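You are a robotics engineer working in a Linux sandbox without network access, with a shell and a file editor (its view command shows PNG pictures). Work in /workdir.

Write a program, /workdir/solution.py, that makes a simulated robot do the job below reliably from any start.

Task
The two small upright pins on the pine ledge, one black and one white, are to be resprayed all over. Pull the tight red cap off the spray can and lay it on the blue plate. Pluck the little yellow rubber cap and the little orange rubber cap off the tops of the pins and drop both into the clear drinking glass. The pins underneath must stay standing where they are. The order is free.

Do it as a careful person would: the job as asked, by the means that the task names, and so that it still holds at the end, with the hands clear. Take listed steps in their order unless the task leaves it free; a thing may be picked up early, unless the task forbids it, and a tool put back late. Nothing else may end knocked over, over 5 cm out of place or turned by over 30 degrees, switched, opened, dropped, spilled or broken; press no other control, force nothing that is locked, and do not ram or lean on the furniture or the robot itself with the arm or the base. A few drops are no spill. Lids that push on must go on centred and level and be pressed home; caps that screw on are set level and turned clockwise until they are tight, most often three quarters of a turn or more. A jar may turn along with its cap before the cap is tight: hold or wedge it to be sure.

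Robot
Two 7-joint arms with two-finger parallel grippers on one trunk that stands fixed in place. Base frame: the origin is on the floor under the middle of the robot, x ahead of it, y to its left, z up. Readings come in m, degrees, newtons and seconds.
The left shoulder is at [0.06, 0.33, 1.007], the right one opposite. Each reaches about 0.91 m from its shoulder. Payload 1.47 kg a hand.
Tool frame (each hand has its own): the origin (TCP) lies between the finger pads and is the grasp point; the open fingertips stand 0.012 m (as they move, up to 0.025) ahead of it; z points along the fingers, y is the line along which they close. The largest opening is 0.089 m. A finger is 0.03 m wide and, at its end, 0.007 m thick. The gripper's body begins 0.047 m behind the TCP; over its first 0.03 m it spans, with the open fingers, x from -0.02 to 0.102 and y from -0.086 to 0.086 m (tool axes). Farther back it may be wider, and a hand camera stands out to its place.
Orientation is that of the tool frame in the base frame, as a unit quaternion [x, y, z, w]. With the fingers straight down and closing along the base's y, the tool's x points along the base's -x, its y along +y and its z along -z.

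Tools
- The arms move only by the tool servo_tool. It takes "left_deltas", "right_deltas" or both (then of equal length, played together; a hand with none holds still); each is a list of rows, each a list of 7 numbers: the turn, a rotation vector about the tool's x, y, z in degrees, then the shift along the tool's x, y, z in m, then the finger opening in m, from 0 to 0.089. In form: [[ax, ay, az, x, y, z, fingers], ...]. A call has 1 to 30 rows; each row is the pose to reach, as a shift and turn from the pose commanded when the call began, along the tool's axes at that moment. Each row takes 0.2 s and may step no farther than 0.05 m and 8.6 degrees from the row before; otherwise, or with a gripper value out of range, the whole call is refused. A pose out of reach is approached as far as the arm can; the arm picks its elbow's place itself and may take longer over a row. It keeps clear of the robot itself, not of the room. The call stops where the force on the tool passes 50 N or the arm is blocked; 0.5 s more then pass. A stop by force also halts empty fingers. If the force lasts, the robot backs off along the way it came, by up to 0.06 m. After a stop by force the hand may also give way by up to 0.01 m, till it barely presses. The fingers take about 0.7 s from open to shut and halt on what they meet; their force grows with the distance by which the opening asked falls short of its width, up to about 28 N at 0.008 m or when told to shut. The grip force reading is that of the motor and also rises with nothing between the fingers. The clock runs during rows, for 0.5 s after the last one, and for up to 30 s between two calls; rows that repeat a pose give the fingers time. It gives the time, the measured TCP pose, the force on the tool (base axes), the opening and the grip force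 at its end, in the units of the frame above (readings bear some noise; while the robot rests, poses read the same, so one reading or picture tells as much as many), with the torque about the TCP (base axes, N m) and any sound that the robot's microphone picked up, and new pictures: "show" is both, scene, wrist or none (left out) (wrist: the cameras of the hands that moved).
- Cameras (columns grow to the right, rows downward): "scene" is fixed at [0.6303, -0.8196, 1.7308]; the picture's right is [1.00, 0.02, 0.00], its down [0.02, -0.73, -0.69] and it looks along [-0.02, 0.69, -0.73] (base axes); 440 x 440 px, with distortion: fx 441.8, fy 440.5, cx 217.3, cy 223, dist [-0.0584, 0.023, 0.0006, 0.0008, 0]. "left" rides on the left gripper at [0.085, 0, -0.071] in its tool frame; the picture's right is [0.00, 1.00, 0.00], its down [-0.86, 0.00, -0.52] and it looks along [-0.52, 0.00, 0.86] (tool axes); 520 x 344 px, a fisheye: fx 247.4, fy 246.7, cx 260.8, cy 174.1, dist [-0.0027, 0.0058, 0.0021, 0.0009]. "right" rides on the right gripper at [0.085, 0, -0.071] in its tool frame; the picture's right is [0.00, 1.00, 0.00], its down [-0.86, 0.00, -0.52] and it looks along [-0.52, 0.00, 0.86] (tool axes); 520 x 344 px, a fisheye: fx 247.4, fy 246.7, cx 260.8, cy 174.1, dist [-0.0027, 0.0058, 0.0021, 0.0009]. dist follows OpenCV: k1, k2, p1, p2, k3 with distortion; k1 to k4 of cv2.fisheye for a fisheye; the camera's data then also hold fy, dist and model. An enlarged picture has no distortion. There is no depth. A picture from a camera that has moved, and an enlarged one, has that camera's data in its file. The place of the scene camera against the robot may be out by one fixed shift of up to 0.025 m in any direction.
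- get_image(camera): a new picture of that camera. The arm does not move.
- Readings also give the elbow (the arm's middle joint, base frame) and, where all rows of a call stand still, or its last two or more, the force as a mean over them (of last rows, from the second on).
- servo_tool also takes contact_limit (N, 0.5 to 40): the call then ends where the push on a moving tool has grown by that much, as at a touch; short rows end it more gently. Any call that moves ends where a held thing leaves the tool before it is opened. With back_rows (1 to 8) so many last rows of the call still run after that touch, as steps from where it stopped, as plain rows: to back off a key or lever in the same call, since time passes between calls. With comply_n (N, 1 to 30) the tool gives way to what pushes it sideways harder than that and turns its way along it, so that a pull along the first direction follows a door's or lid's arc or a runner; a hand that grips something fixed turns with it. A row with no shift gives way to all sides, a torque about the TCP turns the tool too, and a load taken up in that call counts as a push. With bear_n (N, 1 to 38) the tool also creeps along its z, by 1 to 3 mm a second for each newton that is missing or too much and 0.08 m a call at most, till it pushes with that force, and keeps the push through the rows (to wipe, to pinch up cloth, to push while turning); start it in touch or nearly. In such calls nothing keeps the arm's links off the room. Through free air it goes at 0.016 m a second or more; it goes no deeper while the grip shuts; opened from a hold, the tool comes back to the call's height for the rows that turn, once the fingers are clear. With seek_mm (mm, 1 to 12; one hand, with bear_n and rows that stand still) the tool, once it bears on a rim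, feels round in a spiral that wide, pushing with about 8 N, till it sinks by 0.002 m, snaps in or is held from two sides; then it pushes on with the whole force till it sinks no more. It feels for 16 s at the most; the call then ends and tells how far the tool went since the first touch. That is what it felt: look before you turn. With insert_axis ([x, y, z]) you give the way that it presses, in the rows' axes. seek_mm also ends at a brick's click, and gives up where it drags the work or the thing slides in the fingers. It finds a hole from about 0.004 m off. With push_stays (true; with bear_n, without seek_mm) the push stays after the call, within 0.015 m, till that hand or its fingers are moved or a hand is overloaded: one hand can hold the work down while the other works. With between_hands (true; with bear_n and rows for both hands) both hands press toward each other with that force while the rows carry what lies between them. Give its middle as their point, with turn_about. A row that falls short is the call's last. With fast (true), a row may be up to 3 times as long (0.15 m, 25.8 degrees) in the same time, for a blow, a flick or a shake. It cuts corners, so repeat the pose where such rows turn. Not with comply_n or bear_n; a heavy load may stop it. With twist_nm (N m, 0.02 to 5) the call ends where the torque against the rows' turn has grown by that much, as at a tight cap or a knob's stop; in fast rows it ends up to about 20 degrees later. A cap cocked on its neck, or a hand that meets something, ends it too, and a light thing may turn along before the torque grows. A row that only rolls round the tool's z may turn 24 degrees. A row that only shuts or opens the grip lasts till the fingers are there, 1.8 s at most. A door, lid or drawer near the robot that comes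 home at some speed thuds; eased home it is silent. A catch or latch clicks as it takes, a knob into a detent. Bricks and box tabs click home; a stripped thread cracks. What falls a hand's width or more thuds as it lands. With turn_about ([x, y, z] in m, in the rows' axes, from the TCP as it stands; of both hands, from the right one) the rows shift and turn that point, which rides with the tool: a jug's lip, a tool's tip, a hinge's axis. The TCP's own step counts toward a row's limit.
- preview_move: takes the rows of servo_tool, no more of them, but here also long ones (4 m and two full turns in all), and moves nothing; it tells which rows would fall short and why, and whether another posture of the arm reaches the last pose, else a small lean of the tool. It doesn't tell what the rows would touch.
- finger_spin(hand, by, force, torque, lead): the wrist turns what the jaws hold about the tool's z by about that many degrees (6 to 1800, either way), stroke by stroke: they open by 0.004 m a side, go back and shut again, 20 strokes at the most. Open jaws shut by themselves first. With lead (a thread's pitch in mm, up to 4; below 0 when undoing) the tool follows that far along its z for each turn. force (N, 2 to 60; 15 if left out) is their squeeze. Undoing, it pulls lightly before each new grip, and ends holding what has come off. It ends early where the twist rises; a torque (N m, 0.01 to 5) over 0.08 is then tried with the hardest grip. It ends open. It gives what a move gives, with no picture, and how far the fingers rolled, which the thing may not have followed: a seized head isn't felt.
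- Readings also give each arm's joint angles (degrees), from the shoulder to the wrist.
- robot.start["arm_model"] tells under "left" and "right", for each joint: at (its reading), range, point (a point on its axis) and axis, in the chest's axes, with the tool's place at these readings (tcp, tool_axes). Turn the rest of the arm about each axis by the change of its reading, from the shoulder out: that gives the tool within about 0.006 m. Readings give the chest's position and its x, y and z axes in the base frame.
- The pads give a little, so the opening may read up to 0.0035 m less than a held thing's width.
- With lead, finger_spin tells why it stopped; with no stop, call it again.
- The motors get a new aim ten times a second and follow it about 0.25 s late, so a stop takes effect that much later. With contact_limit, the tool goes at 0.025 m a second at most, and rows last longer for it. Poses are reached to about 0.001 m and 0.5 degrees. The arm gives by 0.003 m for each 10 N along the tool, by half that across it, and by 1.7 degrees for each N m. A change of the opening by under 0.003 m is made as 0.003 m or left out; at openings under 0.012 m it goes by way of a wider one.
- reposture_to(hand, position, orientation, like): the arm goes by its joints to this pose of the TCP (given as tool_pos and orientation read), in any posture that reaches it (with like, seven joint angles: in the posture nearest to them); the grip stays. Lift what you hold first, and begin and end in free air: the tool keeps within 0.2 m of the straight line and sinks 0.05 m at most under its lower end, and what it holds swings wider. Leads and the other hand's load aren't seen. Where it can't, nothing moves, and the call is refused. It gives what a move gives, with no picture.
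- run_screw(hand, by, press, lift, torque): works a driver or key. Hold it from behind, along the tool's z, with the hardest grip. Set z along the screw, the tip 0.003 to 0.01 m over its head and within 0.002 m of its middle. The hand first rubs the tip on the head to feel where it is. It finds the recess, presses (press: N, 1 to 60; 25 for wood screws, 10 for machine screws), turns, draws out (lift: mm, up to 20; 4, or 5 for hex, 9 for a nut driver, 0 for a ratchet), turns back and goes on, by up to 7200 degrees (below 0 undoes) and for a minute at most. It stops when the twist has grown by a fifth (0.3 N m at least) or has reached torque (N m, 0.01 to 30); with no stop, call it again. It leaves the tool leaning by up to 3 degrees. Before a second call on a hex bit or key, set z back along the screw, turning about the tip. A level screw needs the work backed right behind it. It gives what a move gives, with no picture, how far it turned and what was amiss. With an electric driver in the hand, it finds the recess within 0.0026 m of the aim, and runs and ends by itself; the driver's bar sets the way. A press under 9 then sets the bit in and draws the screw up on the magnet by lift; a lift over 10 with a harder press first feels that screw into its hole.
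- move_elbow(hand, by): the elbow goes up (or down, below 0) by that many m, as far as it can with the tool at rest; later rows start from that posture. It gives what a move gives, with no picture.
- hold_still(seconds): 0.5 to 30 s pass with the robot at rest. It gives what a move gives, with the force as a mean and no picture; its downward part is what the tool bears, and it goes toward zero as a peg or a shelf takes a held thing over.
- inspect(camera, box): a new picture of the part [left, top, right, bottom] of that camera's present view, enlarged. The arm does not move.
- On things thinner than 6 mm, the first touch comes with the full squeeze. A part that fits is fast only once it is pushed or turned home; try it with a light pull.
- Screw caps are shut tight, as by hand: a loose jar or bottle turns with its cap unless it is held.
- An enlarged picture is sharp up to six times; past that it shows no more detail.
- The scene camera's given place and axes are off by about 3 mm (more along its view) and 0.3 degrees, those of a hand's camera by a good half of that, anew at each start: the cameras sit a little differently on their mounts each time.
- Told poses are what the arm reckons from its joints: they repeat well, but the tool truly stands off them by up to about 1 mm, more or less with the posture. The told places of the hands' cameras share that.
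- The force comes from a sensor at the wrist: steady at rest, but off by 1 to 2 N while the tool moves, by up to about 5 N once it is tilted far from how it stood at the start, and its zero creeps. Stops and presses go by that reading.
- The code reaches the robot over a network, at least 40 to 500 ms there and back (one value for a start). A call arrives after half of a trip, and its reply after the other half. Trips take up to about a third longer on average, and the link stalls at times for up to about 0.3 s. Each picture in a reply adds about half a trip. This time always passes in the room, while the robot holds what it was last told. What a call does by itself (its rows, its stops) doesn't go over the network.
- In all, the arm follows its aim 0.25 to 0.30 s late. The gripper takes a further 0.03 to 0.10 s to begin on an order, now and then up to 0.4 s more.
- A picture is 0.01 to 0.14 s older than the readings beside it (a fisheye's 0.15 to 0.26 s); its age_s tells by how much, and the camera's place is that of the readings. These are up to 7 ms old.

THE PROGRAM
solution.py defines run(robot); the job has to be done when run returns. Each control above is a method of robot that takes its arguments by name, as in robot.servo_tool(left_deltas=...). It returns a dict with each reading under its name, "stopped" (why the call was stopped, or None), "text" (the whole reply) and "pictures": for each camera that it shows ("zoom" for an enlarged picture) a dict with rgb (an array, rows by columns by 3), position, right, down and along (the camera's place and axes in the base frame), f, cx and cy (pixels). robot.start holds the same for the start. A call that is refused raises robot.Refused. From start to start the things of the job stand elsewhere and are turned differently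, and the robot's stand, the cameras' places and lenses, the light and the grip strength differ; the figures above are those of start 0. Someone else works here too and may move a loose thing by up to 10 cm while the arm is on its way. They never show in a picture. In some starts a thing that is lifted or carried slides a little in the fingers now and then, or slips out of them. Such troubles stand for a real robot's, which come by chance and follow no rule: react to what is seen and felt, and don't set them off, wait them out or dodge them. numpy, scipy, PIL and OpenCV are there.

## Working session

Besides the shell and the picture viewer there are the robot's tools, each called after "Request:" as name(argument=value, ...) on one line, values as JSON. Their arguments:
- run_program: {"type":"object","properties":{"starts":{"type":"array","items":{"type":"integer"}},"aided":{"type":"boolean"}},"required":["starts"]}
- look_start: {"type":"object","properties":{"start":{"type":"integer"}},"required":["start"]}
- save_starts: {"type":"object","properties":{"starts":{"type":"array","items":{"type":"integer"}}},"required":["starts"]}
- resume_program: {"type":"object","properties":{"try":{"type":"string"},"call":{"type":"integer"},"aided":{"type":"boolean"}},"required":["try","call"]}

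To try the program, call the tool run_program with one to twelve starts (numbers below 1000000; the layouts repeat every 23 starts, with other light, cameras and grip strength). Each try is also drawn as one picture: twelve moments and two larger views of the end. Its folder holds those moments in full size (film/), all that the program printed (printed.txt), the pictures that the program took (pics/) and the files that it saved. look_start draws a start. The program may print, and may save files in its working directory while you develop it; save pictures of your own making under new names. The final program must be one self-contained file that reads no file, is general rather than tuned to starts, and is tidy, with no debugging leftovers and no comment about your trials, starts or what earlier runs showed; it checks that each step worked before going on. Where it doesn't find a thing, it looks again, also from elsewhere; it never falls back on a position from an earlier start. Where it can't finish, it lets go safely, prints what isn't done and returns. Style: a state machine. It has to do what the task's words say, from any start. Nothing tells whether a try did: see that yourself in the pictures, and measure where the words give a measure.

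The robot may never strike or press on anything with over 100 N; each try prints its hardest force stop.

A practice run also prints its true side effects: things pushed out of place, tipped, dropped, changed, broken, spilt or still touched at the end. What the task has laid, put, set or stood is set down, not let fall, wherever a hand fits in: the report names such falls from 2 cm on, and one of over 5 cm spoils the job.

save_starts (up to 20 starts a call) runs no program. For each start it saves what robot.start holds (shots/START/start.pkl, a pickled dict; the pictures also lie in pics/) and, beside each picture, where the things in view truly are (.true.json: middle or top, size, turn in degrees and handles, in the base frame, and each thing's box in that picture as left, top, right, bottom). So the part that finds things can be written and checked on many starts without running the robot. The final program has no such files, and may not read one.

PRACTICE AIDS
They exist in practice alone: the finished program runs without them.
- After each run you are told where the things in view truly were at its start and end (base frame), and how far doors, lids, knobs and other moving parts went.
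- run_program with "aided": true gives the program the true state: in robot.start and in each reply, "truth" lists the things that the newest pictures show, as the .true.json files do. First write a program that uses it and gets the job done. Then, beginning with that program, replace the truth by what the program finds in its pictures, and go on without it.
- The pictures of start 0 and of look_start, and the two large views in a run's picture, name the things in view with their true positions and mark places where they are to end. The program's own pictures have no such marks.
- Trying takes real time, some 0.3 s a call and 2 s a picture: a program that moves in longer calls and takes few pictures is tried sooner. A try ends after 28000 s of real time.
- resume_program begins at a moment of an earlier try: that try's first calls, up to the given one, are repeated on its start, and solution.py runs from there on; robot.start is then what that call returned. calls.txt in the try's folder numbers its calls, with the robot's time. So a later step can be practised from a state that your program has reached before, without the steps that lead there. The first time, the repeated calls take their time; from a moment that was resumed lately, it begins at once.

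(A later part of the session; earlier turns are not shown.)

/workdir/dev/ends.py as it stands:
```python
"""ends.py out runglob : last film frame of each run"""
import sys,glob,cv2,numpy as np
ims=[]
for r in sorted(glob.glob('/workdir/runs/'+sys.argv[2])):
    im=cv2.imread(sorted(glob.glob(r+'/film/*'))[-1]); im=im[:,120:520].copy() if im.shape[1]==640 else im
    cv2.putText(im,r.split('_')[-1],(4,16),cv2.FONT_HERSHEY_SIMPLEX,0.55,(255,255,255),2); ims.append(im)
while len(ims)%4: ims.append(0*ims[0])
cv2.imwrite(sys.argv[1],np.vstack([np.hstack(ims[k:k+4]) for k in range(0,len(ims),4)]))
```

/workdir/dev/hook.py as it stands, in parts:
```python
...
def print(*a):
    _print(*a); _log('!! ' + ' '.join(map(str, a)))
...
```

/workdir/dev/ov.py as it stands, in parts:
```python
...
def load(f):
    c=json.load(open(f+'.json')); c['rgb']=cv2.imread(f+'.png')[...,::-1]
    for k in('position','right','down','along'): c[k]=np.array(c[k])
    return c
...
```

```bash
cd /workdir; python3 dev/ends.py /tmp/a.png '025*'; python3 dev/glassz.py /tmp/b.png '025*'; for r in runs/025_*; do echo $r $(cat $r/printed.txt) $(cmp $r/solution.py solution.py && echo same); done; for r in runs/022_*; do echo $r $(cat $r/printed.txt | head -5); done; head -30 runs/025_start181/calls.txt | cut -c1-200
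```

```text
runs/025_start178 Done. same
runs/025_start179 Done. same
runs/025_start180 Done. same
runs/025_start181 Done. same
runs/025_start182 Done. same
runs/025_start183 Done. same
runs/025_start184 Done. same
runs/025_start185 Done. same
runs/025_start186 Done. same
runs/025_start187 Done. same
runs/025_start188 Done. same
runs/025_start189 Done. same
runs/022_start146 Done.
runs/022_start147 Done.
runs/022_start148 Done.
runs/022_start149 Done.
runs/022_start150 Done.
runs/022_start151 Done.
runs/022_start152 Done.
runs/022_start153 Done.
runs/022_start154 Done.
runs/022_start155 Done.
runs/022_start156 Done.
runs/022_start157 Done.
1 6.8 s servo_tool
2 7.9 s servo_tool
3 10.5 s reposture_to
4 12.4 s move_elbow
5 15.6 s servo_tool
6 22.3 s servo_tool
7 23.4 s servo_tool
8 26.0 s reposture_to
9 27.9 s move_elbow
10 31.0 s servo_tool
11 31.4 s get_image
12 31.9 s get_image
13 32.6 s preview_move
14 34.3 s servo_tool
15 34.7 s preview_move
16 36.2 s servo_tool
17 36.6 s get_image
18 37.5 s inspect
19 38.1 s inspect
20 38.7 s inspect
21 39.3 s inspect
22 40.1 s inspect
23 41.0 s inspect
24 41.9 s inspect
25 42.8 s inspect
26 45.0 s servo_tool
27 45.4 s preview_move
28 48.9 s servo_tool
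29 49.3 s get_image
30 53.0 s servo_tool
```

View /tmp/a.png

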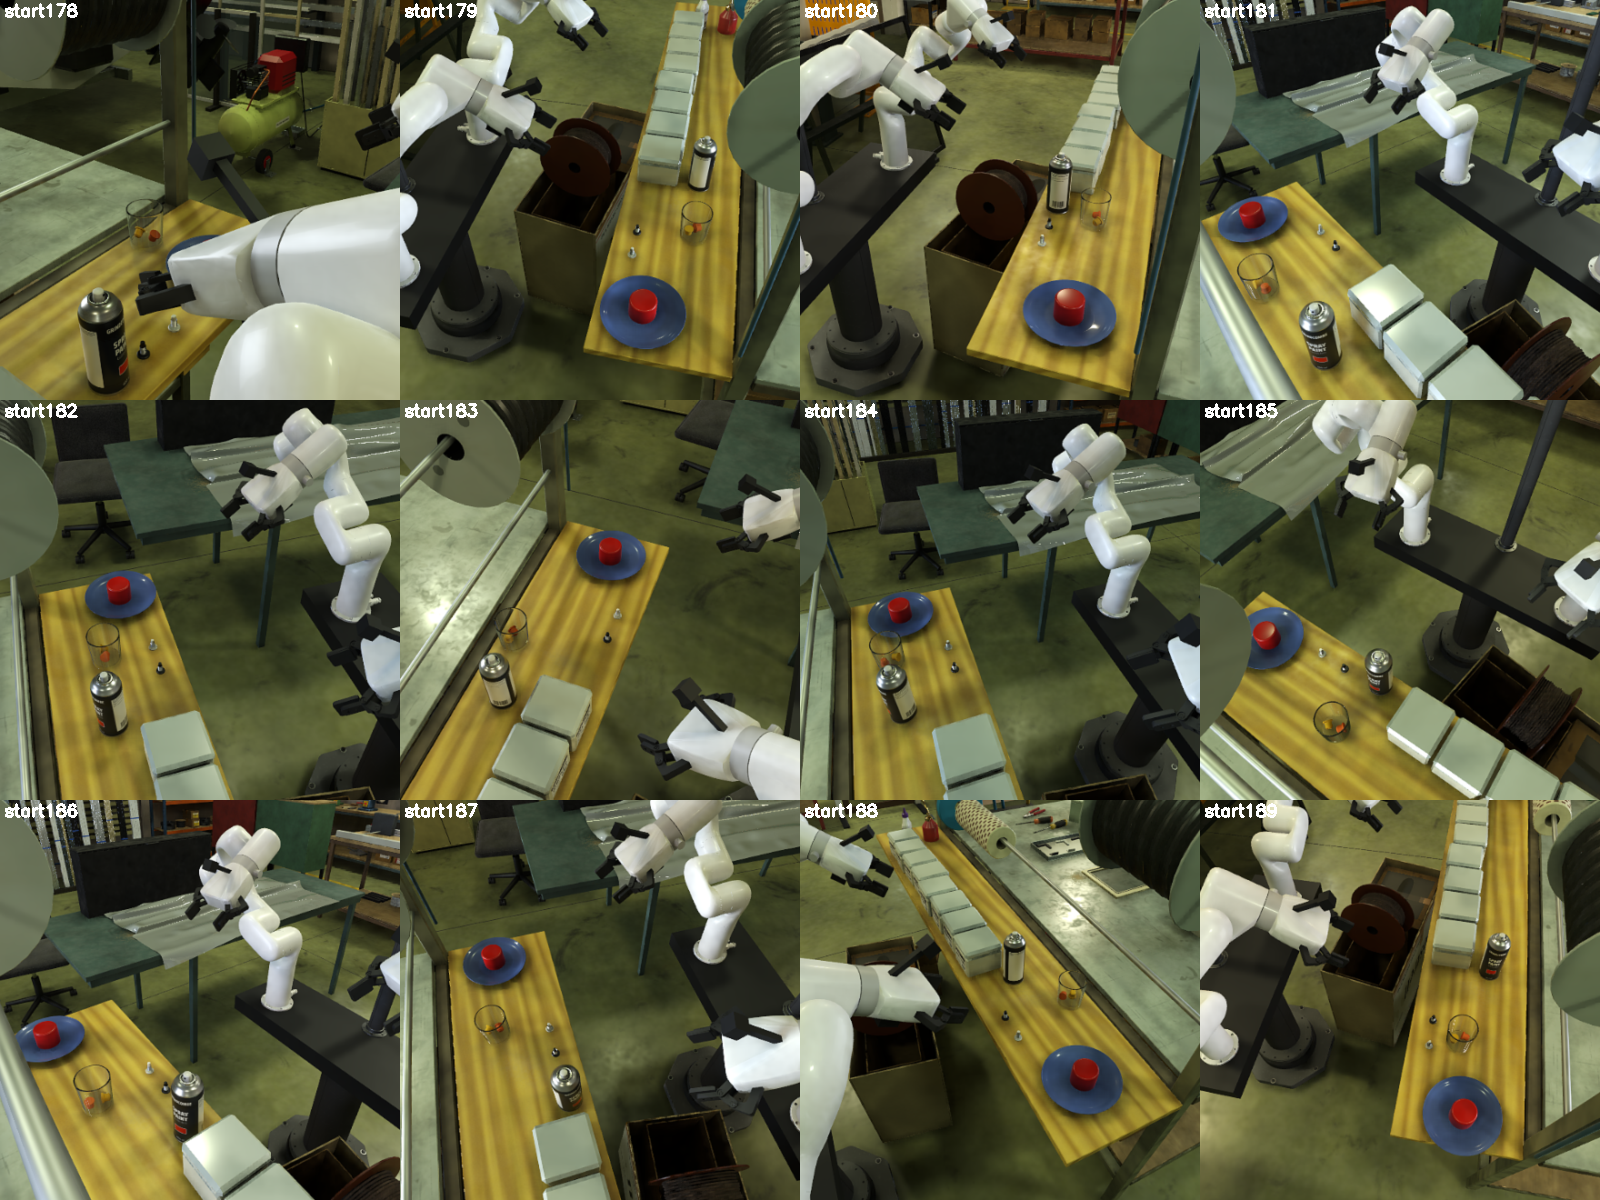

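View /tmp/b.png

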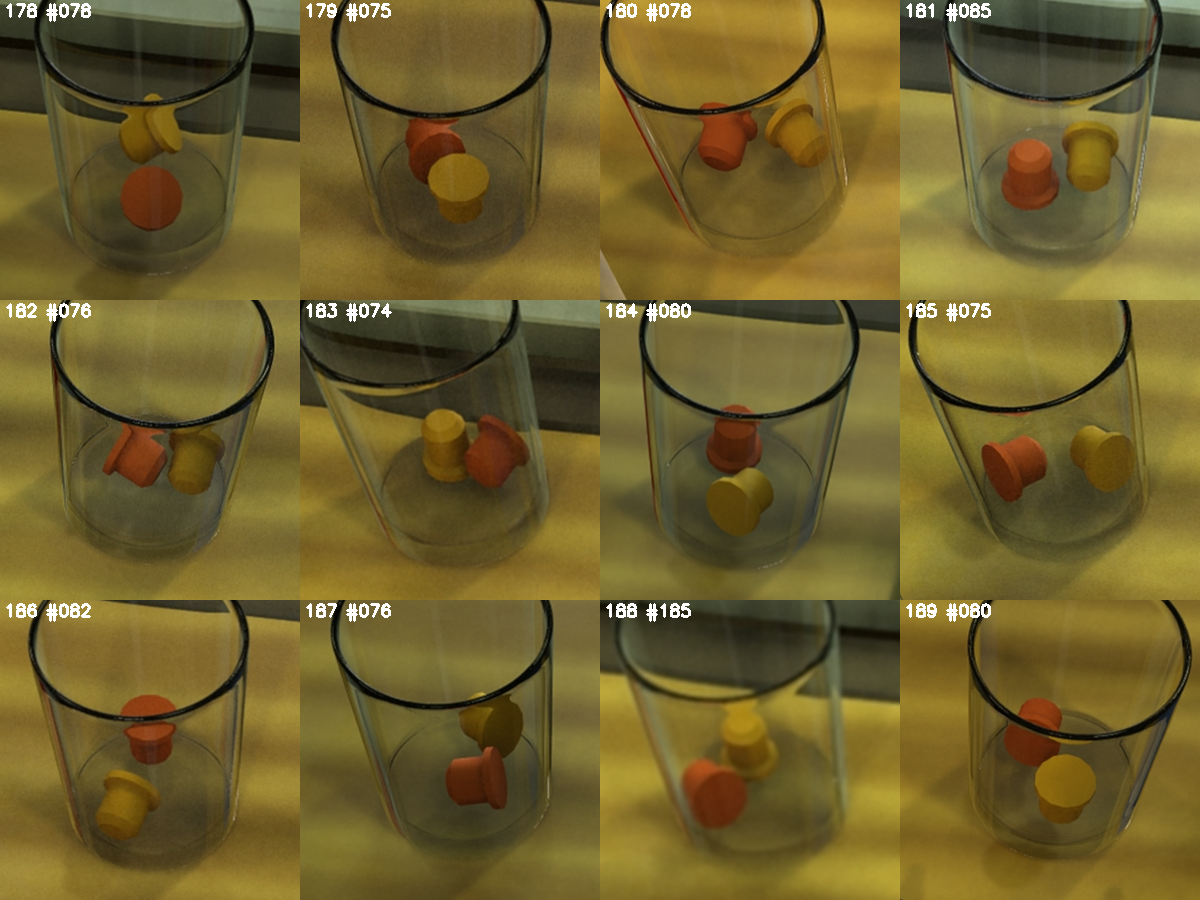

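```bash
cd /workdir; cat > dev/seq.py <<'E'
"""seq.py runglob : the order of the hand cameras' plain pictures; a grasp takes two close looks"""
import sys,glob,json
for r in sorted(glob.glob('/workdir/runs/'+sys.argv[1])):
    s=''
    for j in sorted(glob.glob(r+'/pics/*.json')):
        k=j.split('_')[-1][:-5]
        if k in('left','right') and not j.split('/')[-1].startswith('000'):
            z=json.load(open(j))['position'][2]
            s+=(k[0].upper() if z>1.3 else k[0])
    print(r.split('/')[-1],s)
E
python3 dev/seq.py '02[245]*'
```

```text
022_start146 RLRrrrRrrrRllRllrrrRllR
022_start147 RLRrrrRrrrRllrrrR
022_start148 RLRllRrrrRrrrRllrrrRllR
022_start149 RLRrrrRrrrRllRllrrrRllR
022_start150 RLRrrrrRrrrrRllRllrrrRllR
022_start151 RLRrrrRrrrRllrrrR
022_start152 RLRrrrrrrRrrrrRllRllrrrRllR
022_start153 RLRrrrRrrrrRllRllrrrRllR
022_start154 RLRrrrRrrrRLRllRllrrrRllR
022_start155 RLRrrrRrrrRllrrrR
022_start156 RLRrrrRrrrRllRllrrrRllR
022_start157 RLRrrrRrrrRllrrrR
024_start166 RLRrrrRrrrRllRllrrrRllR
024_start167 RLRrrrRrrrRllRllrrrRllR
024_start168 RLRrrrrRrrrrRllRllrrrRllR
024_start169 RLRrrrRrrrRllRllrrrRllR
024_start170 RLRrrrRrrrRllrrrR
024_start171 RLRLllRrrrRrrrRllrrrRllR
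024_start172 RLRrrrRrrrRllRllrrrRllR
024_start173 RLRrrrrRrrrrRllRllrrrRllR
024_start174 RLRrrrRrrrRllrrrR
024_start175 RLRrrrrRrrrrRllRllrrrRllR
024_start176 RLRrrrrRrrrRllRllrrrRllR
024_start177 RLRrrrRrrrRllRllrrrRllR
025_start178 RLRrrrRrrrRllrrrR
025_start179 RLRrrrRrrrRllRllrrrRllR
025_start180 RLRrrrRrrrRllrrrR
025_start181 RLRrrrRrrrRllRllrrrRllR
025_start182 RLRrrrRrrrRllRllrrrRllR
025_start183 RLRrrrRrrrRllRllrrrRllR
025_start184 RLRrrrRrrrrRllRllrrrRllR
025_start185 RLRrrrRrrrRllrrrR
025_start186 RLRrrrRrrrrRllRllrrrRllR
025_start187 RLRrrrRrrrRllRllrrrRllR
025_start188 RLRrrrrRrrrrRllRllrrrRllR
025_start189 RLRrrrRrrrRllRllrrrRllR
```

Request:
run_program(starts=[190,191,192,193,194,195,196,197,198,199,200,201])

```text
start 190: the program ran to its end; ended at 218 s after 145 calls; force stops 0; side effects: none; picture: runs/026_start190/film.png
truly, at the start (base frame, m): spray can middle [0.722, -0.034, 0.974], turned -150.0 degrees; side plate middle [0.754, -0.423, 0.895], turned -96.0 degrees; masking cap middle [0.72, -0.166, 0.925], turned 180.0 degrees; tumbler middle [0.835, -0.138, 0.931], turned 129.0 degrees; masking cap middle [0.72, -0.246, 0.925], turned 180.0 degrees; plunger pin middle [0.72, -0.166, 0.9], turned 180.0 degrees; plunger pin middle [0.72, -0.246, 0.9], turned 180.0 degrees; lid middle [0.722, -0.034, 1.058], turned -150.0 degrees
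truly, at the end (base frame, m): spray can middle [0.722, -0.035, 0.974], turned -154.0 degrees; side plate middle [0.754, -0.423, 0.895], turned -96.0 degrees; tumbler middle [0.835, -0.138, 0.931], turned 129.0 degrees; masking cap middle [0.847, -0.136, 0.907], turned 19.0 degrees; plunger pin middle [0.72, -0.166, 0.9], turned 180.0 degrees; plunger pin middle [0.72, -0.246, 0.9], turned 180.0 degrees; fixings tub middle [0.748, 0.214, 0.935], turned -90.0 degrees; fixings tub middle [0.747, 0.339, 0.935], turned -91.0 degrees; fixings tub middle [0.745, 0.089, 0.935], turned -90.0 degrees; fixings tub middle [0.741, 0.464, 0.935], turned -90.0 degrees; lid middle [0.76, -0.425, 0.917], turned -179.0 degrees
Done.

start 191: the program ran to its end; ended at 246 s after 169 calls; force stops 0; side effects: none; picture: runs/026_start191/film.png
truly, at the start (base frame, m): spray can middle [0.878, 0.082, 0.974], turned -116.0 degrees; side plate middle [0.818, -0.373, 0.895], turned -147.0 degrees; masking cap middle [0.72, -0.123, 0.925], turned -180.0 degrees; tumbler middle [0.906, -0.105, 0.931], turned 38.0 degrees; masking cap middle [0.72, -0.203, 0.925], turned -180.0 degrees; plunger pin middle [0.72, -0.123, 0.9], turned -180.0 degrees; plunger pin middle [0.72, -0.203, 0.9], turned -180.0 degrees
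truly, at the end (base frame, m): spray can middle [0.878, 0.082, 0.974], turned -116.0 degrees; side plate middle [0.818, -0.373, 0.895], turned -147.0 degrees; masking cap middle [0.923, -0.106, 0.907], turned 55.0 degrees; tumbler middle [0.906, -0.105, 0.931], turned 38.0 degrees; masking cap middle [0.9, -0.122, 0.907], turned -83.0 degrees; plunger pin middle [0.72, -0.123, 0.9], turned 180.0 degrees; plunger pin middle [0.72, -0.203, 0.9], turned -180.0 degrees; fixings tub middle [0.748, 0.257, 0.935], turned -90.0 degrees; fixings tub middle [0.745, 0.132, 0.935], turned -90.0 degrees; fixings tub middle [0.747, 0.382, 0.935], turned -91.0 degrees
truly, parts that move: spline reel turns from 0 (shut) to 360 (open) degrees: 0 at the start, 0 to 0 on the way, 0 at the end
Done.

start 192: the program ran to its end; ended at 304 s after 169 calls; force stops 0; side effects: none; picture: runs/026_start192/film.png
truly, at the start (base frame, m): spray can middle [0.922, 0.243, 0.974], turned -167.0 degrees; side plate middle [0.814, -0.314, 0.895], turned 2.0 degrees; masking cap middle [0.751, -0.01, 0.925], turned -180.0 degrees; tumbler middle [0.839, -0.011, 0.931], turned 10.0 degrees; masking cap middle [0.751, -0.09, 0.925], turned -180.0 degrees; plunger pin middle [0.751, -0.01, 0.9], turned -180.0 degrees; plunger pin middle [0.751, -0.09, 0.9], turned -180.0 degrees
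truly, at the end (base frame, m): spray can middle [0.922, 0.245, 0.974], turned -167.0 degrees; side plate middle [0.814, -0.314, 0.895], turned 2.0 degrees; tumbler middle [0.839, -0.011, 0.931], turned 10.0 degrees; plunger pin middle [0.751, -0.009, 0.9], turned 180.0 degrees; plunger pin middle [0.751, -0.09, 0.9], turned -180.0 degrees; fixings tub middle [0.776, 0.245, 0.935], turned -90.0 degrees; fixings tub middle [0.779, 0.37, 0.935], turned -90.0 degrees; lid middle [0.814, -0.312, 0.917], turned 163.0 degrees
Done.

start 193: the program ran to its end; ended at 174 s after 96 calls; force stops 0; side effects: none; picture: runs/026_start193/film.png
truly, at the start (base frame, m): spray can middle [0.628, 0.103, 0.974], turned -68.0 degrees; side plate middle [0.743, -0.109, 0.895], turned 13.0 degrees; masking cap middle [0.57, 0.028, 0.925], turned 180.0 degrees; tumbler middle [0.77, 0.137, 0.931], turned -160.0 degrees; masking cap middle [0.57, -0.052, 0.925], turned 180.0 degrees; plunger pin middle [0.57, 0.028, 0.9], turned 180.0 degrees; plunger pin middle [0.57, -0.052, 0.9], turned 180.0 degrees; lid middle [0.628, 0.103, 1.058], turned -68.0 degrees; fixings tub middle [0.595, 0.283, 0.935], turned -90.0 degrees
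truly, at the end (base frame, m): spray can middle [0.628, 0.102, 0.974], turned -67.0 degrees; side plate middle [0.743, -0.109, 0.895], turned 13.0 degrees; tumbler middle [0.77, 0.137, 0.931], turned -160.0 degrees; plunger pin middle [0.57, 0.028, 0.9], turned 180.0 degrees; plunger pin middle [0.57, -0.052, 0.9], turned 180.0 degrees; fixings tub middle [0.595, 0.283, 0.935], turned -90.0 degrees; fixings tub middle [0.598, 0.408, 0.935], turned -90.0 degrees
truly, parts that move: spline reel turns from 0 (shut) to 360 (open) degrees: 0 at the start, 0 to 0 on the way, 0 at the end
Done.

start 194: the program ran to its end; ended at 221 s after 158 calls; force stops 0; side effects: none; picture: runs/026_start194/film.png
truly, at the start (base frame, m): spray can middle [0.743, -0.125, 0.974], turned -90.0 degrees; side plate middle [0.892, -0.423, 0.895], turned 152.0 degrees; masking cap middle [0.72, -0.19, 0.925], turned -180.0 degrees; tumbler middle [0.867, -0.097, 0.931], turned 118.0 degrees; masking cap middle [0.72, -0.27, 0.925], turned -180.0 degrees; plunger pin middle [0.72, -0.19, 0.9], turned -180.0 degrees; plunger pin middle [0.72, -0.27, 0.9], turned -180.0 degrees
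truly, at the end (base frame, m): spray can middle [0.743, -0.126, 0.974], turned -91.0 degrees; side plate middle [0.892, -0.423, 0.895], turned 152.0 degrees; tumbler middle [0.867, -0.097, 0.931], turned 118.0 degrees; plunger pin middle [0.72, -0.19, 0.9], turned 180.0 degrees; plunger pin middle [0.72, -0.27, 0.9], turned -180.0 degrees; fixings tub middle [0.748, 0.19, 0.935], turned -90.0 degrees; fixings tub middle [0.747, 0.315, 0.935], turned -91.0 degrees; fixings tub middle [0.745, 0.065, 0.935], turned -90.0 degrees; fixings tub middle [0.741, 0.44, 0.935], turned -90.0 degrees
truly, parts that move: spline reel turns from 0 (shut) to 360 (open) degrees: 0 at the start, 0 to 0 on the way, 0 at the end
Done.

start 195: the program ran to its end; ended at 314 s after 162 calls; force stops 0; side effects: none; picture: runs/026_start195/film.png
truly, at the start (base frame, m): spray can middle [0.91, 0.174, 0.974], turned 154.0 degrees; side plate middle [0.818, -0.41, 0.895], turned 39.0 degrees; masking cap middle [0.72, -0.06, 0.925], turned 180.0 degrees; tumbler middle [0.832, -0.155, 0.931], turned -137.0 degrees; masking cap middle [0.72, -0.14, 0.925], turned 180.0 degrees; plunger pin middle [0.72, -0.06, 0.9], turned 180.0 degrees; plunger pin middle [0.72, -0.14, 0.9], turned 180.0 degrees
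truly, at the end (base frame, m): spray can middle [0.911, 0.176, 0.974], turned 153.0 degrees; side plate middle [0.818, -0.41, 0.895], turned 39.0 degrees; masking cap middle [0.854, -0.152, 0.909], turned 90.0 degrees; tumbler middle [0.832, -0.155, 0.931], turned -137.0 degrees; plunger pin middle [0.72, -0.059, 0.9], turned 180.0 degrees; plunger pin middle [0.72, -0.14, 0.9], turned 180.0 degrees; fixings tub middle [0.745, 0.195, 0.935], turned -90.0 degrees; fixings tub middle [0.748, 0.32, 0.935], turned -90.0 degrees; fixings tub middle [0.747, 0.445, 0.935], turned -91.0 degrees
Done.

start 196: the program ran to its end; ended at 232 s after 155 calls; force stops 0; side effects: none; picture: runs/026_start196/film.png
truly, at the start (base frame, m): spray can middle [0.887, 0.047, 0.974], turned 82.0 degrees; side plate middle [0.857, -0.382, 0.895], turned -85.0 degrees; masking cap middle [0.77, -0.074, 0.925], turned 180.0 degrees; tumbler middle [0.937, -0.162, 0.931], turned 7.0 degrees; masking cap middle [0.77, -0.154, 0.925], turned 180.0 degrees; plunger pin middle [0.77, -0.074, 0.9], turned 180.0 degrees; plunger pin middle [0.77, -0.154, 0.9], turned 180.0 degrees
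truly, at the end (base frame, m): spray can middle [0.89, 0.045, 0.974], turned 82.0 degrees; side plate middle [0.857, -0.382, 0.895], turned -85.0 degrees; tumbler middle [0.937, -0.162, 0.931], turned 7.0 degrees; masking cap middle [0.955, -0.161, 0.907], turned 20.0 degrees; plunger pin middle [0.77, -0.074, 0.9], turned 180.0 degrees; plunger pin middle [0.77, -0.154, 0.9], turned 180.0 degrees; fixings tub middle [0.795, 0.181, 0.935], turned -90.0 degrees; fixings tub middle [0.798, 0.306, 0.935], turned -90.0 degrees; fixings tub middle [0.797, 0.431, 0.935], turned -91.0 degrees
truly, parts that move: spline reel turns from 0 (shut) to 360 (open) degrees: 0 at the start, 0 to 0 on the way, 0 at the end
Done.

start 197: the program ran to its end; ended at 164 s after 97 calls; force stops 0; side effects: none; picture: runs/026_start197/film.png
truly, at the start (base frame, m): spray can middle [0.809, -0.073, 0.974], turned 173.0 degrees; side plate middle [0.867, -0.443, 0.895], turned 92.0 degrees; masking cap middle [0.72, -0.143, 0.925], turned 180.0 degrees; tumbler middle [0.796, -0.2, 0.931], turned -102.0 degrees; masking cap middle [0.72, -0.223, 0.925], turned 180.0 degrees; plunger pin middle [0.72, -0.143, 0.9], turned 180.0 degrees; plunger pin middle [0.72, -0.223, 0.9], turned 180.0 degrees
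truly, at the end (base frame, m): spray can middle [0.809, -0.072, 0.974], turned 174.0 degrees; side plate middle [0.867, -0.443, 0.895], turned 92.0 degrees; tumbler middle [0.796, -0.2, 0.931], turned -102.0 degrees; plunger pin middle [0.72, -0.143, 0.9], turned 180.0 degrees; plunger pin middle [0.72, -0.223, 0.9], turned 180.0 degrees; fixings tub middle [0.748, 0.237, 0.935], turned -90.0 degrees; fixings tub middle [0.747, 0.362, 0.935], turned -91.0 degrees; fixings tub middle [0.745, 0.112, 0.935], turned -90.0 degrees; fixings tub middle [0.741, 0.487, 0.935], turned -90.0 degrees
truly, parts that move: spline reel turns from 0 (shut) to 360 (open) degrees: 0 at the start, 0 to 0 on the way, 0 at the end
Done.

start 198: the program ran to its end; ended at 205 s after 138 calls; force stops 0; side effects: none; picture: runs/026_start198/film.png
truly, at the start (base frame, m): spray can middle [0.755, 0.111, 0.974], turned -2.0 degrees; side plate middle [0.89, -0.368, 0.895], turned -100.0 degrees; masking cap middle [0.72, 0.003, 0.925], turned -180.0 degrees; tumbler middle [0.883, 0.037, 0.931], turned -79.0 degrees; masking cap middle [0.72, -0.077, 0.925], turned -180.0 degrees; plunger pin middle [0.72, 0.003, 0.9], turned -180.0 degrees; plunger pin middle [0.72, -0.077, 0.9], turned -180.0 degrees
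truly, at the end (base frame, m): spray can middle [0.756, 0.11, 0.974], turned -2.0 degrees; side plate middle [0.89, -0.368, 0.895], turned -100.0 degrees; tumbler middle [0.883, 0.037, 0.931], turned -79.0 degrees; plunger pin middle [0.72, 0.003, 0.9], turned 180.0 degrees; plunger pin middle [0.72, -0.077, 0.9], turned 180.0 degrees; fixings tub middle [0.745, 0.258, 0.935], turned -90.0 degrees; fixings tub middle [0.748, 0.383, 0.935], turned -90.0 degrees
Done.

start 199: the program ran to its end; ended at 254 s after 163 calls; force stops 0; side effects: none; picture: runs/026_start199/film.png
truly, at the start (base frame, m): spray can middle [0.901, 0.013, 0.974], turned 29.0 degrees; side plate middle [0.751, -0.382, 0.895], turned -91.0 degrees; masking cap middle [0.67, -0.146, 0.925], turned -180.0 degrees; tumbler middle [0.872, -0.193, 0.931], turned -118.0 degrees; masking cap middle [0.67, -0.226, 0.925], turned -180.0 degrees; plunger pin middle [0.67, -0.146, 0.9], turned -180.0 degrees; plunger pin middle [0.67, -0.226, 0.9], turned -180.0 degrees
truly, at the end (base frame, m): spray can middle [0.895, 0.021, 0.974], turned 30.0 degrees; side plate middle [0.751, -0.382, 0.895], turned -91.0 degrees; tumbler middle [0.872, -0.193, 0.931], turned -118.0 degrees; plunger pin middle [0.67, -0.146, 0.9], turned 180.0 degrees; plunger pin middle [0.67, -0.226, 0.9], turned -180.0 degrees; fixings tub middle [0.698, 0.234, 0.935], turned -90.0 degrees; fixings tub middle [0.697, 0.359, 0.935], turned -91.0 degrees; fixings tub middle [0.695, 0.109, 0.935], turned -90.0 degrees; fixings tub middle [0.691, 0.484, 0.935], turned -90.0 degrees
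truly, parts that move: spline reel turns from 0 (shut) to 360 (open) degrees: 0 at the start, 0 to 0 on the way, 0 at the end
Done.

start 200: the program ran to its end; ended at 211 s after 132 calls; force stops 0; side effects: none; picture: runs/026_start200/film.png
truly, at the start (base frame, m): spray can middle [0.718, 0.021, 0.974], turned -130.0 degrees; side plate middle [0.813, -0.376, 0.895], turned -128.0 degrees; masking cap middle [0.72, -0.114, 0.925], turned 180.0 degrees; tumbler middle [0.827, -0.143, 0.931], turned 17.0 degrees; masking cap middle [0.72, -0.194, 0.925], turned 180.0 degrees; plunger pin middle [0.72, -0.114, 0.9], turned 180.0 degrees; plunger pin middle [0.72, -0.194, 0.9], turned 180.0 degrees; fixings tub middle [0.751, 0.641, 0.935], turned -88.0 degrees; fixings tub middle [0.741, 0.516, 0.935], turned -90.0 degrees; fixings tub middle [0.747, 0.766, 0.935], turned -88.0 degrees; fixings tub middle [0.747, 0.391, 0.935], turned -91.0 degrees; fixings tub middle [0.742, 0.891, 0.935], turned -92.0 degrees
truly, at the end (base frame, m): spray can middle [0.718, 0.022, 0.974], turned -129.0 degrees; side plate middle [0.813, -0.376, 0.895], turned -128.0 degrees; masking cap middle [0.846, -0.133, 0.908], turned 110.0 degrees; tumbler middle [0.827, -0.143, 0.931], turned 17.0 degrees; masking cap middle [0.842, -0.158, 0.907], turned -78.0 degrees; plunger pin middle [0.72, -0.113, 0.9], turned -180.0 degrees; plunger pin middle [0.72, -0.194, 0.9], turned -180.0 degrees; fixings tub middle [0.748, 0.266, 0.935], turned -90.0 degrees; fixings tub middle [0.745, 0.141, 0.935], turned -90.0 degrees; fixings tub middle [0.747, 0.391, 0.935], turned -91.0 degrees
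Done.

start 201: the program ran to its end; ended at 170 s after 100 calls; force stops 0; side effects: none; picture: runs/026_start201/film.png
truly, at the start (base frame, m): spray can middle [0.58, 0.179, 0.974], turned -74.0 degrees; side plate middle [0.613, -0.158, 0.895], turned 101.0 degrees; masking cap middle [0.57, 0.108, 0.925], turned 180.0 degrees; tumbler middle [0.788, -0.146, 0.931], turned 177.0 degrees; masking cap middle [0.57, 0.028, 0.925], turned 180.0 degrees; plunger pin middle [0.57, 0.108, 0.9], turned 180.0 degrees; plunger pin middle [0.57, 0.028, 0.9], turned 180.0 degrees; lid middle [0.58, 0.179, 1.058], turned -74.0 degrees; fixings tub middle [0.595, 0.363, 0.935], turned -90.0 degrees
truly, at the end (base frame, m): spray can middle [0.58, 0.179, 0.974], turned -73.0 degrees; side plate middle [0.613, -0.158, 0.895], turned 101.0 degrees; tumbler middle [0.788, -0.146, 0.931], turned 177.0 degrees; plunger pin middle [0.569, 0.108, 0.9], turned -180.0 degrees; plunger pin middle [0.57, 0.028, 0.9], turned 180.0 degrees; fixings tub middle [0.595, 0.363, 0.935], turned -90.0 degrees; lid middle [0.611, -0.155, 0.917], turned -160.0 degrees; fixings tub middle [0.598, 0.488, 0.935], turned -90.0 degrees
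truly, parts that move: spline reel turns from 0 (shut) to 360 (open) degrees: 0 at the start, 0 to 0 on the way, 0 at the end
Done.
```

```bash
cd /workdir; python3 dev/ends.py /tmp/a.png '026*'; python3 dev/glassz.py /tmp/b.png '026*'; python3 dev/seq.py '026*'; for r in runs/026_*; do echo $r $(cat $r/printed.txt) $(cmp $r/solution.py solution.py && echo same); done
```

```text
026_start190 RLRrrrRrrrRllRllrrrRllllR
026_start191 RLRrrrRrrrrRlllRllrrrRllR
026_start192 RLRrrrRrrrRllRllrrrRllR
026_start193 RLRrrrRrrrRllrrrR
026_start194 RLRLllRrrrRLrrrRLllrrrRllR
026_start195 RLRrrrRrrrRllRllrrrRllR
026_start196 RLRrrrRrrrrRlllRllrrrRllR
026_start197 RLRrrrRrrrRllrrrR
026_start198 RLRrrrRrrrrRllRllrrrRllR
026_start199 RLRrrrRrrrrRllRllrrrRllR
026_start200 RLRrrrRrrrRllRllrrrRllR
026_start201 RLRrrrRrrrRllrrrR
runs/026_start190 Done. same
runs/026_start191 Done. same
runs/026_start192 Done. same
runs/026_start193 Done. same
runs/026_start194 Done. same
runs/026_start195 Done. same
runs/026_start196 Done. same
runs/026_start197 Done. same
runs/026_start198 Done. same
runs/026_start199 Done. same
runs/026_start200 Done. same
runs/026_start201 Done. same
```

View /tmp/a.png

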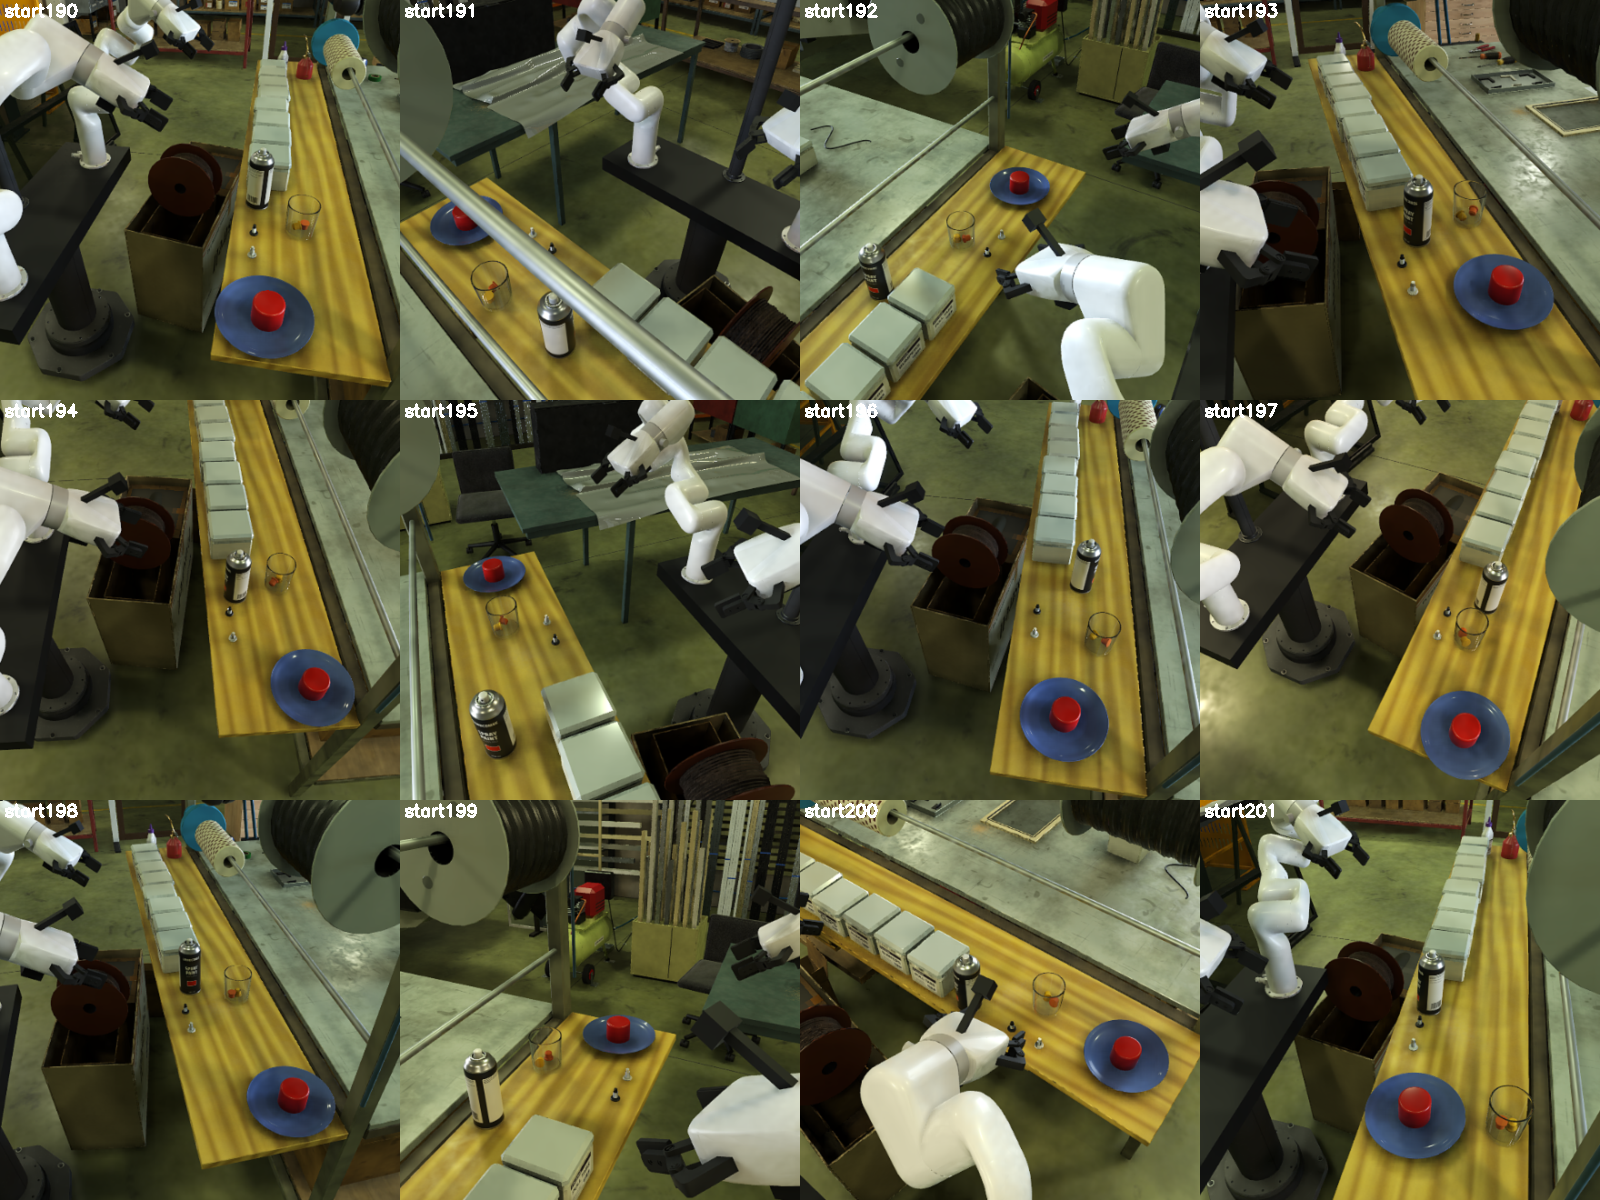

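View /tmp/b.png

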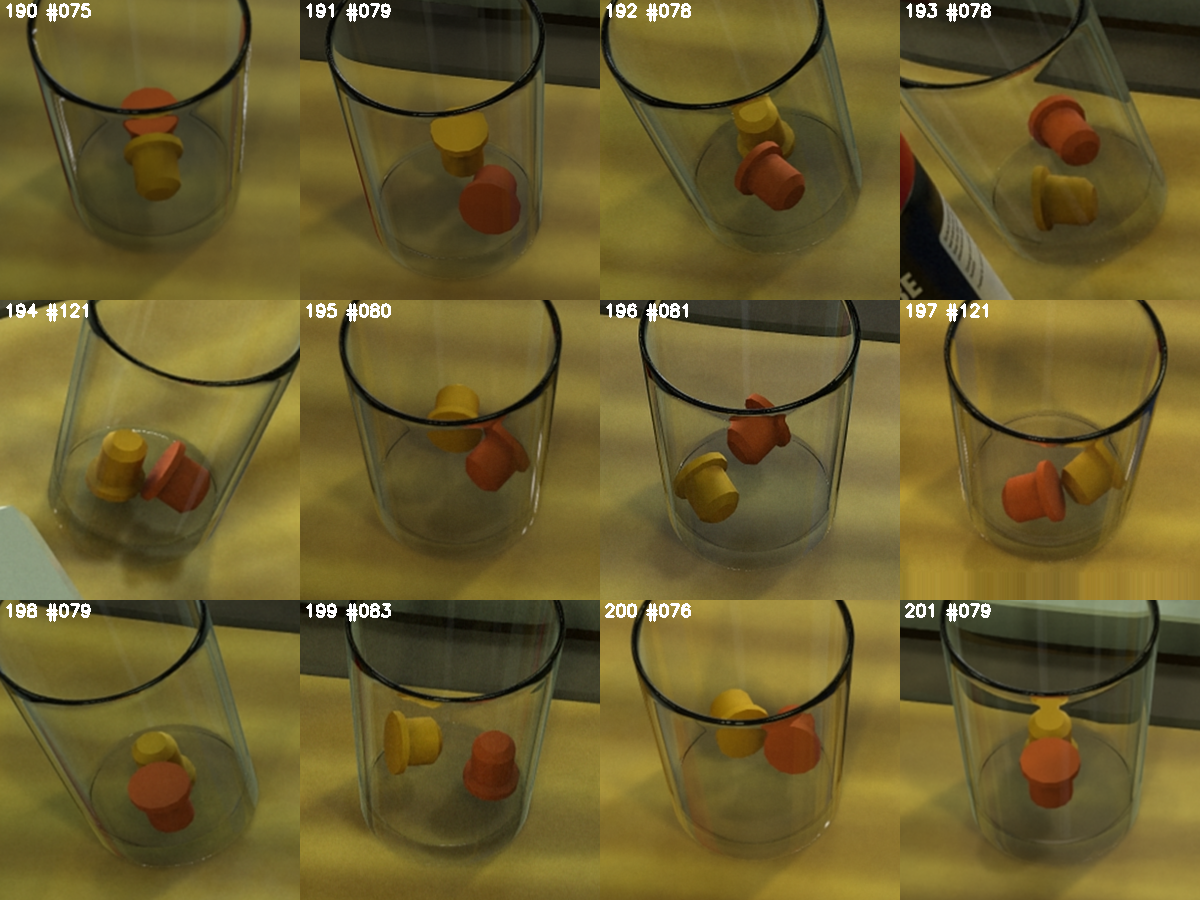

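```bash
cd /workdir; python3 - <<'E'
import glob,json,cv2,numpy as np
rows=[]
for n,sl in ((190,slice(-4,None)),(191,slice(0,3)),(196,slice(0,3))):
    js=[j for j in sorted(glob.glob(f'runs/026_start{n}/pics/*_left.json')) if json.load(open(j))['position'][2]<1.3 and '/000' not in j][sl]
    ims=[]
    for j in js:
        c=json.load(open(j)); print(n,j[-14:],c['position'],c['along'])
        im=cv2.resize(cv2.imread(j[:-4]+'png'),None,fx=.75,fy=.75); cv2.putText(im,f'{n} {j[-13:-10]}',(4,16),0,.55,(255,255,255),2); ims.append(im)
    while len(ims)<4: ims.append(0*ims[0])
    rows.append(np.hstack(ims))
cv2.imwrite('/tmp/c.png',np.vstack(rows))
E
tail -42 runs/026_start190/calls.txt
```

```text
190 /141_left.json [0.6168, 0.0153, 1.1499] [0.4473, -0.3977, -0.8011]
190 /144_left.json [0.6529, -0.0161, 1.1302] [0.4461, -0.3984, -0.8014]
190 /156_left.json [0.6193, 0.0295, 1.1505] [0.453, -0.3846, -0.8042]
190 /158_left.json [0.6558, -0.0071, 1.1306] [0.459, -0.3823, -0.8019]
191 /083_left.json [0.7598, 0.0317, 1.159] [0.5057, 0.2067, -0.8377]
191 /087_left.json [0.7767, 0.1358, 1.159] [0.479, -0.2436, -0.8433]
191 /089_left.json [0.8178, 0.112, 1.1346] [0.4812, -0.2477, -0.8408]
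196 /085_left.json [0.7715, 0.0799, 1.1593] [0.5114, -0.1814, -0.84]
196 /090_left.json [0.8211, 0.0706, 1.1345] [0.5138, -0.1842, -0.8379]
196 /094_left.json [0.77, 0.0867, 1.1613] [0.5126, -0.1774, -0.8401]
104 161.2 s servo_tool
105 162.3 s servo_tool
106 163.5 s servo_tool
107 163.6 s preview_move
108 167.4 s servo_tool
109 168.8 s move_elbow
110 171.2 s servo_tool
111 171.3 s preview_move
112 175.5 s servo_tool
113 175.6 s get_image
114 175.8 s inspect
115 176.4 s preview_move
116 180.1 s servo_tool
117 180.1 s get_image
118 183.2 s servo_tool
119 183.2 s get_image
120 185.7 s servo_tool
121 187.1 s servo_tool
122 188.9 s servo_tool
123 189.0 s preview_move
124 190.5 s servo_tool
125 191.7 s servo_tool
126 193.1 s servo_tool
127 195.7 s servo_tool
128 195.8 s preview_move
129 196.8 s servo_tool
130 196.9 s get_image
131 200.1 s servo_tool
132 200.2 s get_image
133 202.6 s servo_tool
134 204.1 s servo_tool
135 205.9 s servo_tool
136 206.0 s preview_move
137 207.2 s servo_tool
138 208.5 s servo_tool
139 210.6 s servo_tool
140 211.8 s servo_tool
141 214.2 s servo_tool
142 214.3 s preview_move
143 217.8 s servo_tool
144 217.9 s get_image
145 218.1 s inspect
```

View /tmp/c.png

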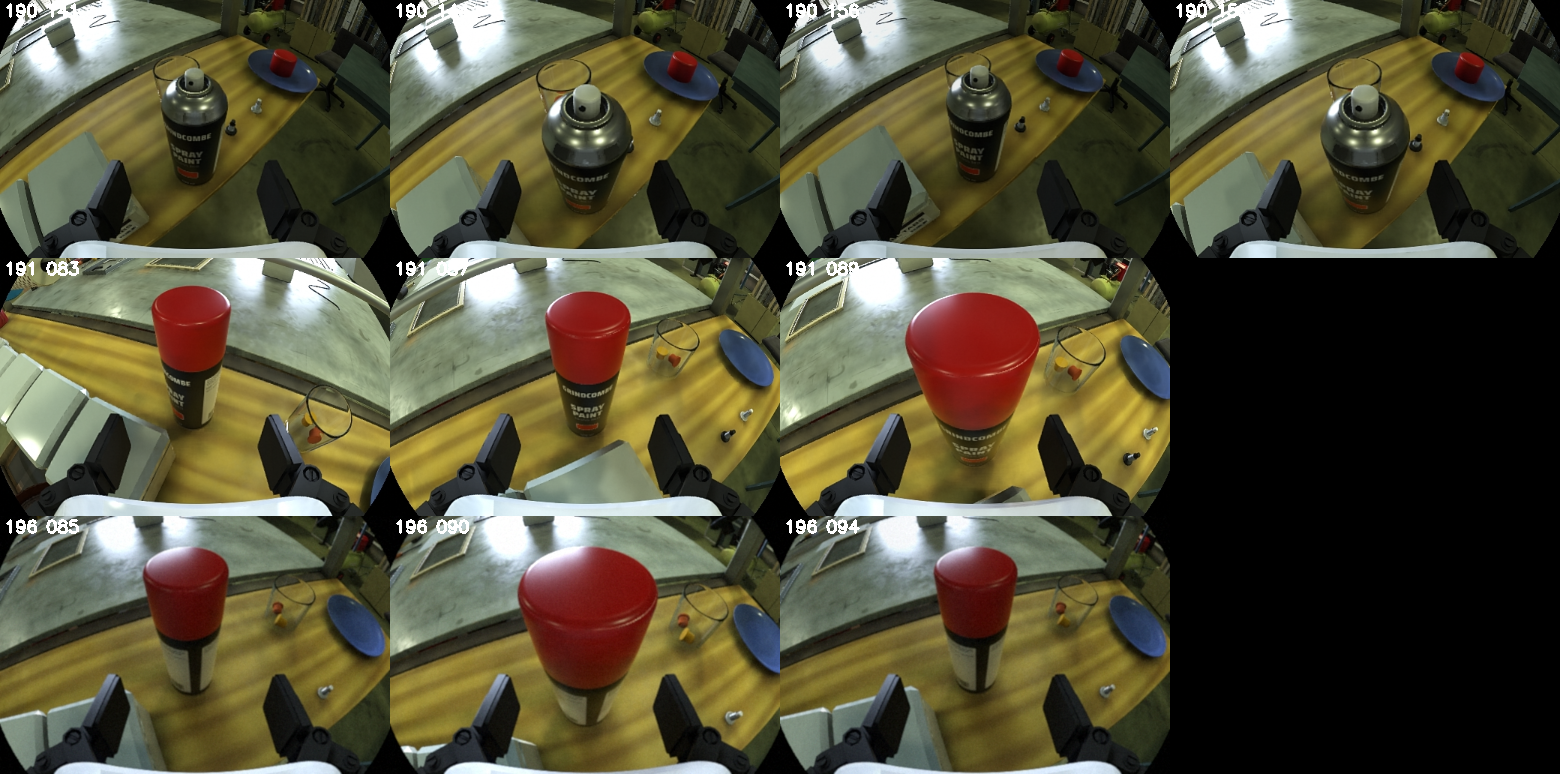

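```bash
cd /workdir; sed -n 62,100p runs/026_start196/calls.txt | tr '\n' ';'; echo; python3 - <<'E'
import glob,json
for j in sorted(glob.glob('runs/026_start196/pics/*.json')):
    c=json.load(open(j)); print(j.split('/')[-1],c['position'],end=' | ')
E
echo; for r in runs/02[56]_*; do echo -n "$(grep -c get_image $r/calls.txt)/$(ls $r/pics | grep -v '^000' | grep -c -E '(left|right).png') "; done
```

```text
62 90.6 s servo_tool;63 90.8 s preview_move;64 94.8 s servo_tool;65 94.9 s get_image;66 95.1 s inspect;67 95.3 s inspect;68 96.1 s preview_move;69 99.8 s servo_tool;70 99.9 s get_image;71 100.1 s preview_move;72 101.2 s servo_tool;73 104.1 s servo_tool;74 104.2 s get_image;75 106.5 s servo_tool;76 106.6 s preview_move;77 107.6 s servo_tool;78 107.7 s get_image;79 108.0 s preview_move;80 109.0 s servo_tool;81 113.4 s servo_tool;82 114.9 s servo_tool;83 116.7 s servo_tool;84 116.8 s preview_move;85 118.3 s servo_tool;86 119.7 s servo_tool;87 121.1 s servo_tool;88 122.6 s servo_tool;89 124.0 s servo_tool;90 125.4 s servo_tool;91 126.9 s servo_tool;92 129.0 s servo_tool;93 130.5 s servo_tool;94 132.9 s servo_tool;95 133.0 s preview_move;96 136.3 s servo_tool;97 136.4 s get_image;98 136.6 s inspect;99 137.4 s preview_move;100 141.2 s servo_tool;
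000_left.json [0.2883, 0.1178, 1.2665] | 000_right.json [0.2676, -0.1698, 1.3295] | 000_scene.json [0.7571, -0.7591, 1.7373] | 016_right.json [0.4492, -0.222, 1.3402] | 017_left.json [0.4501, 0.2439, 1.3397] | 023_right.json [0.5426, -0.2226, 1.3401] | 024_zoom.json [0.5426, -0.2225, 1.3401] | 025_zoom.json [0.5426, -0.2225, 1.3401] | 026_zoom.json [0.5426, -0.2225, 1.3401] | 031_right.json [0.6942, -0.0985, 1.0969] | 034_right.json [0.7339, -0.0857, 1.0621] | 041_right.json [0.8248, -0.1806, 1.1258] | 050_right.json [0.5422, -0.2206, 1.3405] | 051_zoom.json [0.5423, -0.2206, 1.3405] | 052_zoom.json [0.5423, -0.2206, 1.3404] | 053_zoom.json [0.5423, -0.2206, 1.3404] | 056_right.json [0.693, -0.1722, 1.0967] | 059_right.json [0.7334, -0.1615, 1.062] | 066_right.json [0.8244, -0.1834, 1.125] | 067_zoom.json [0.8244, -0.1835, 1.125] | 071_right.json [0.7676, -0.1944, 1.1404] | 079_right.json [0.5434, -0.2228, 1.3404] | 080_zoom.json [0.5434, -0.2226, 1.3405] | 081_zoom.json [0.5434, -0.2227, 1.3405] | 085_left.json [0.7715, 0.0799, 1.1593] | 090_left.json [0.8211, 0.0706, 1.1345] | 094_left.json [0.77, 0.0867, 1.1613] | 117_right.json [0.5434, -0.2225, 1.3405] | 118_zoom.json [0.5434, -0.2225, 1.3405] | 121_left.json [0.5932, 0.0234, 1.0413] | 124_left.json [0.6435, 0.0204, 1.0346] | 131_right.json [0.6976, -0.0184, 1.2366] | 133_right.json [0.73, -0.0008, 1.2016] | 143_right.json [0.8577, -0.3819, 1.0701] | 157_right.json [0.543, -0.2217, 1.3399] | 158_zoom.json [0.543, -0.2218, 1.3399] | 161_left.json [0.6278, 0.0424, 1.1503] | 164_left.json [0.6763, 0.0321, 1.1301] | 183_right.json [0.543, -0.2218, 1.3399] | 184_zoom.json [0.543, -0.2218, 1.3399] | 
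17/17 23/23 17/17 23/23 23/23 23/23 24/24 17/17 24/24 23/23 25/25 23/23 25/25 25/25 23/23 17/17 26/26 23/23 25/25 17/17 24/24 24/24 23/23 17/17 
```

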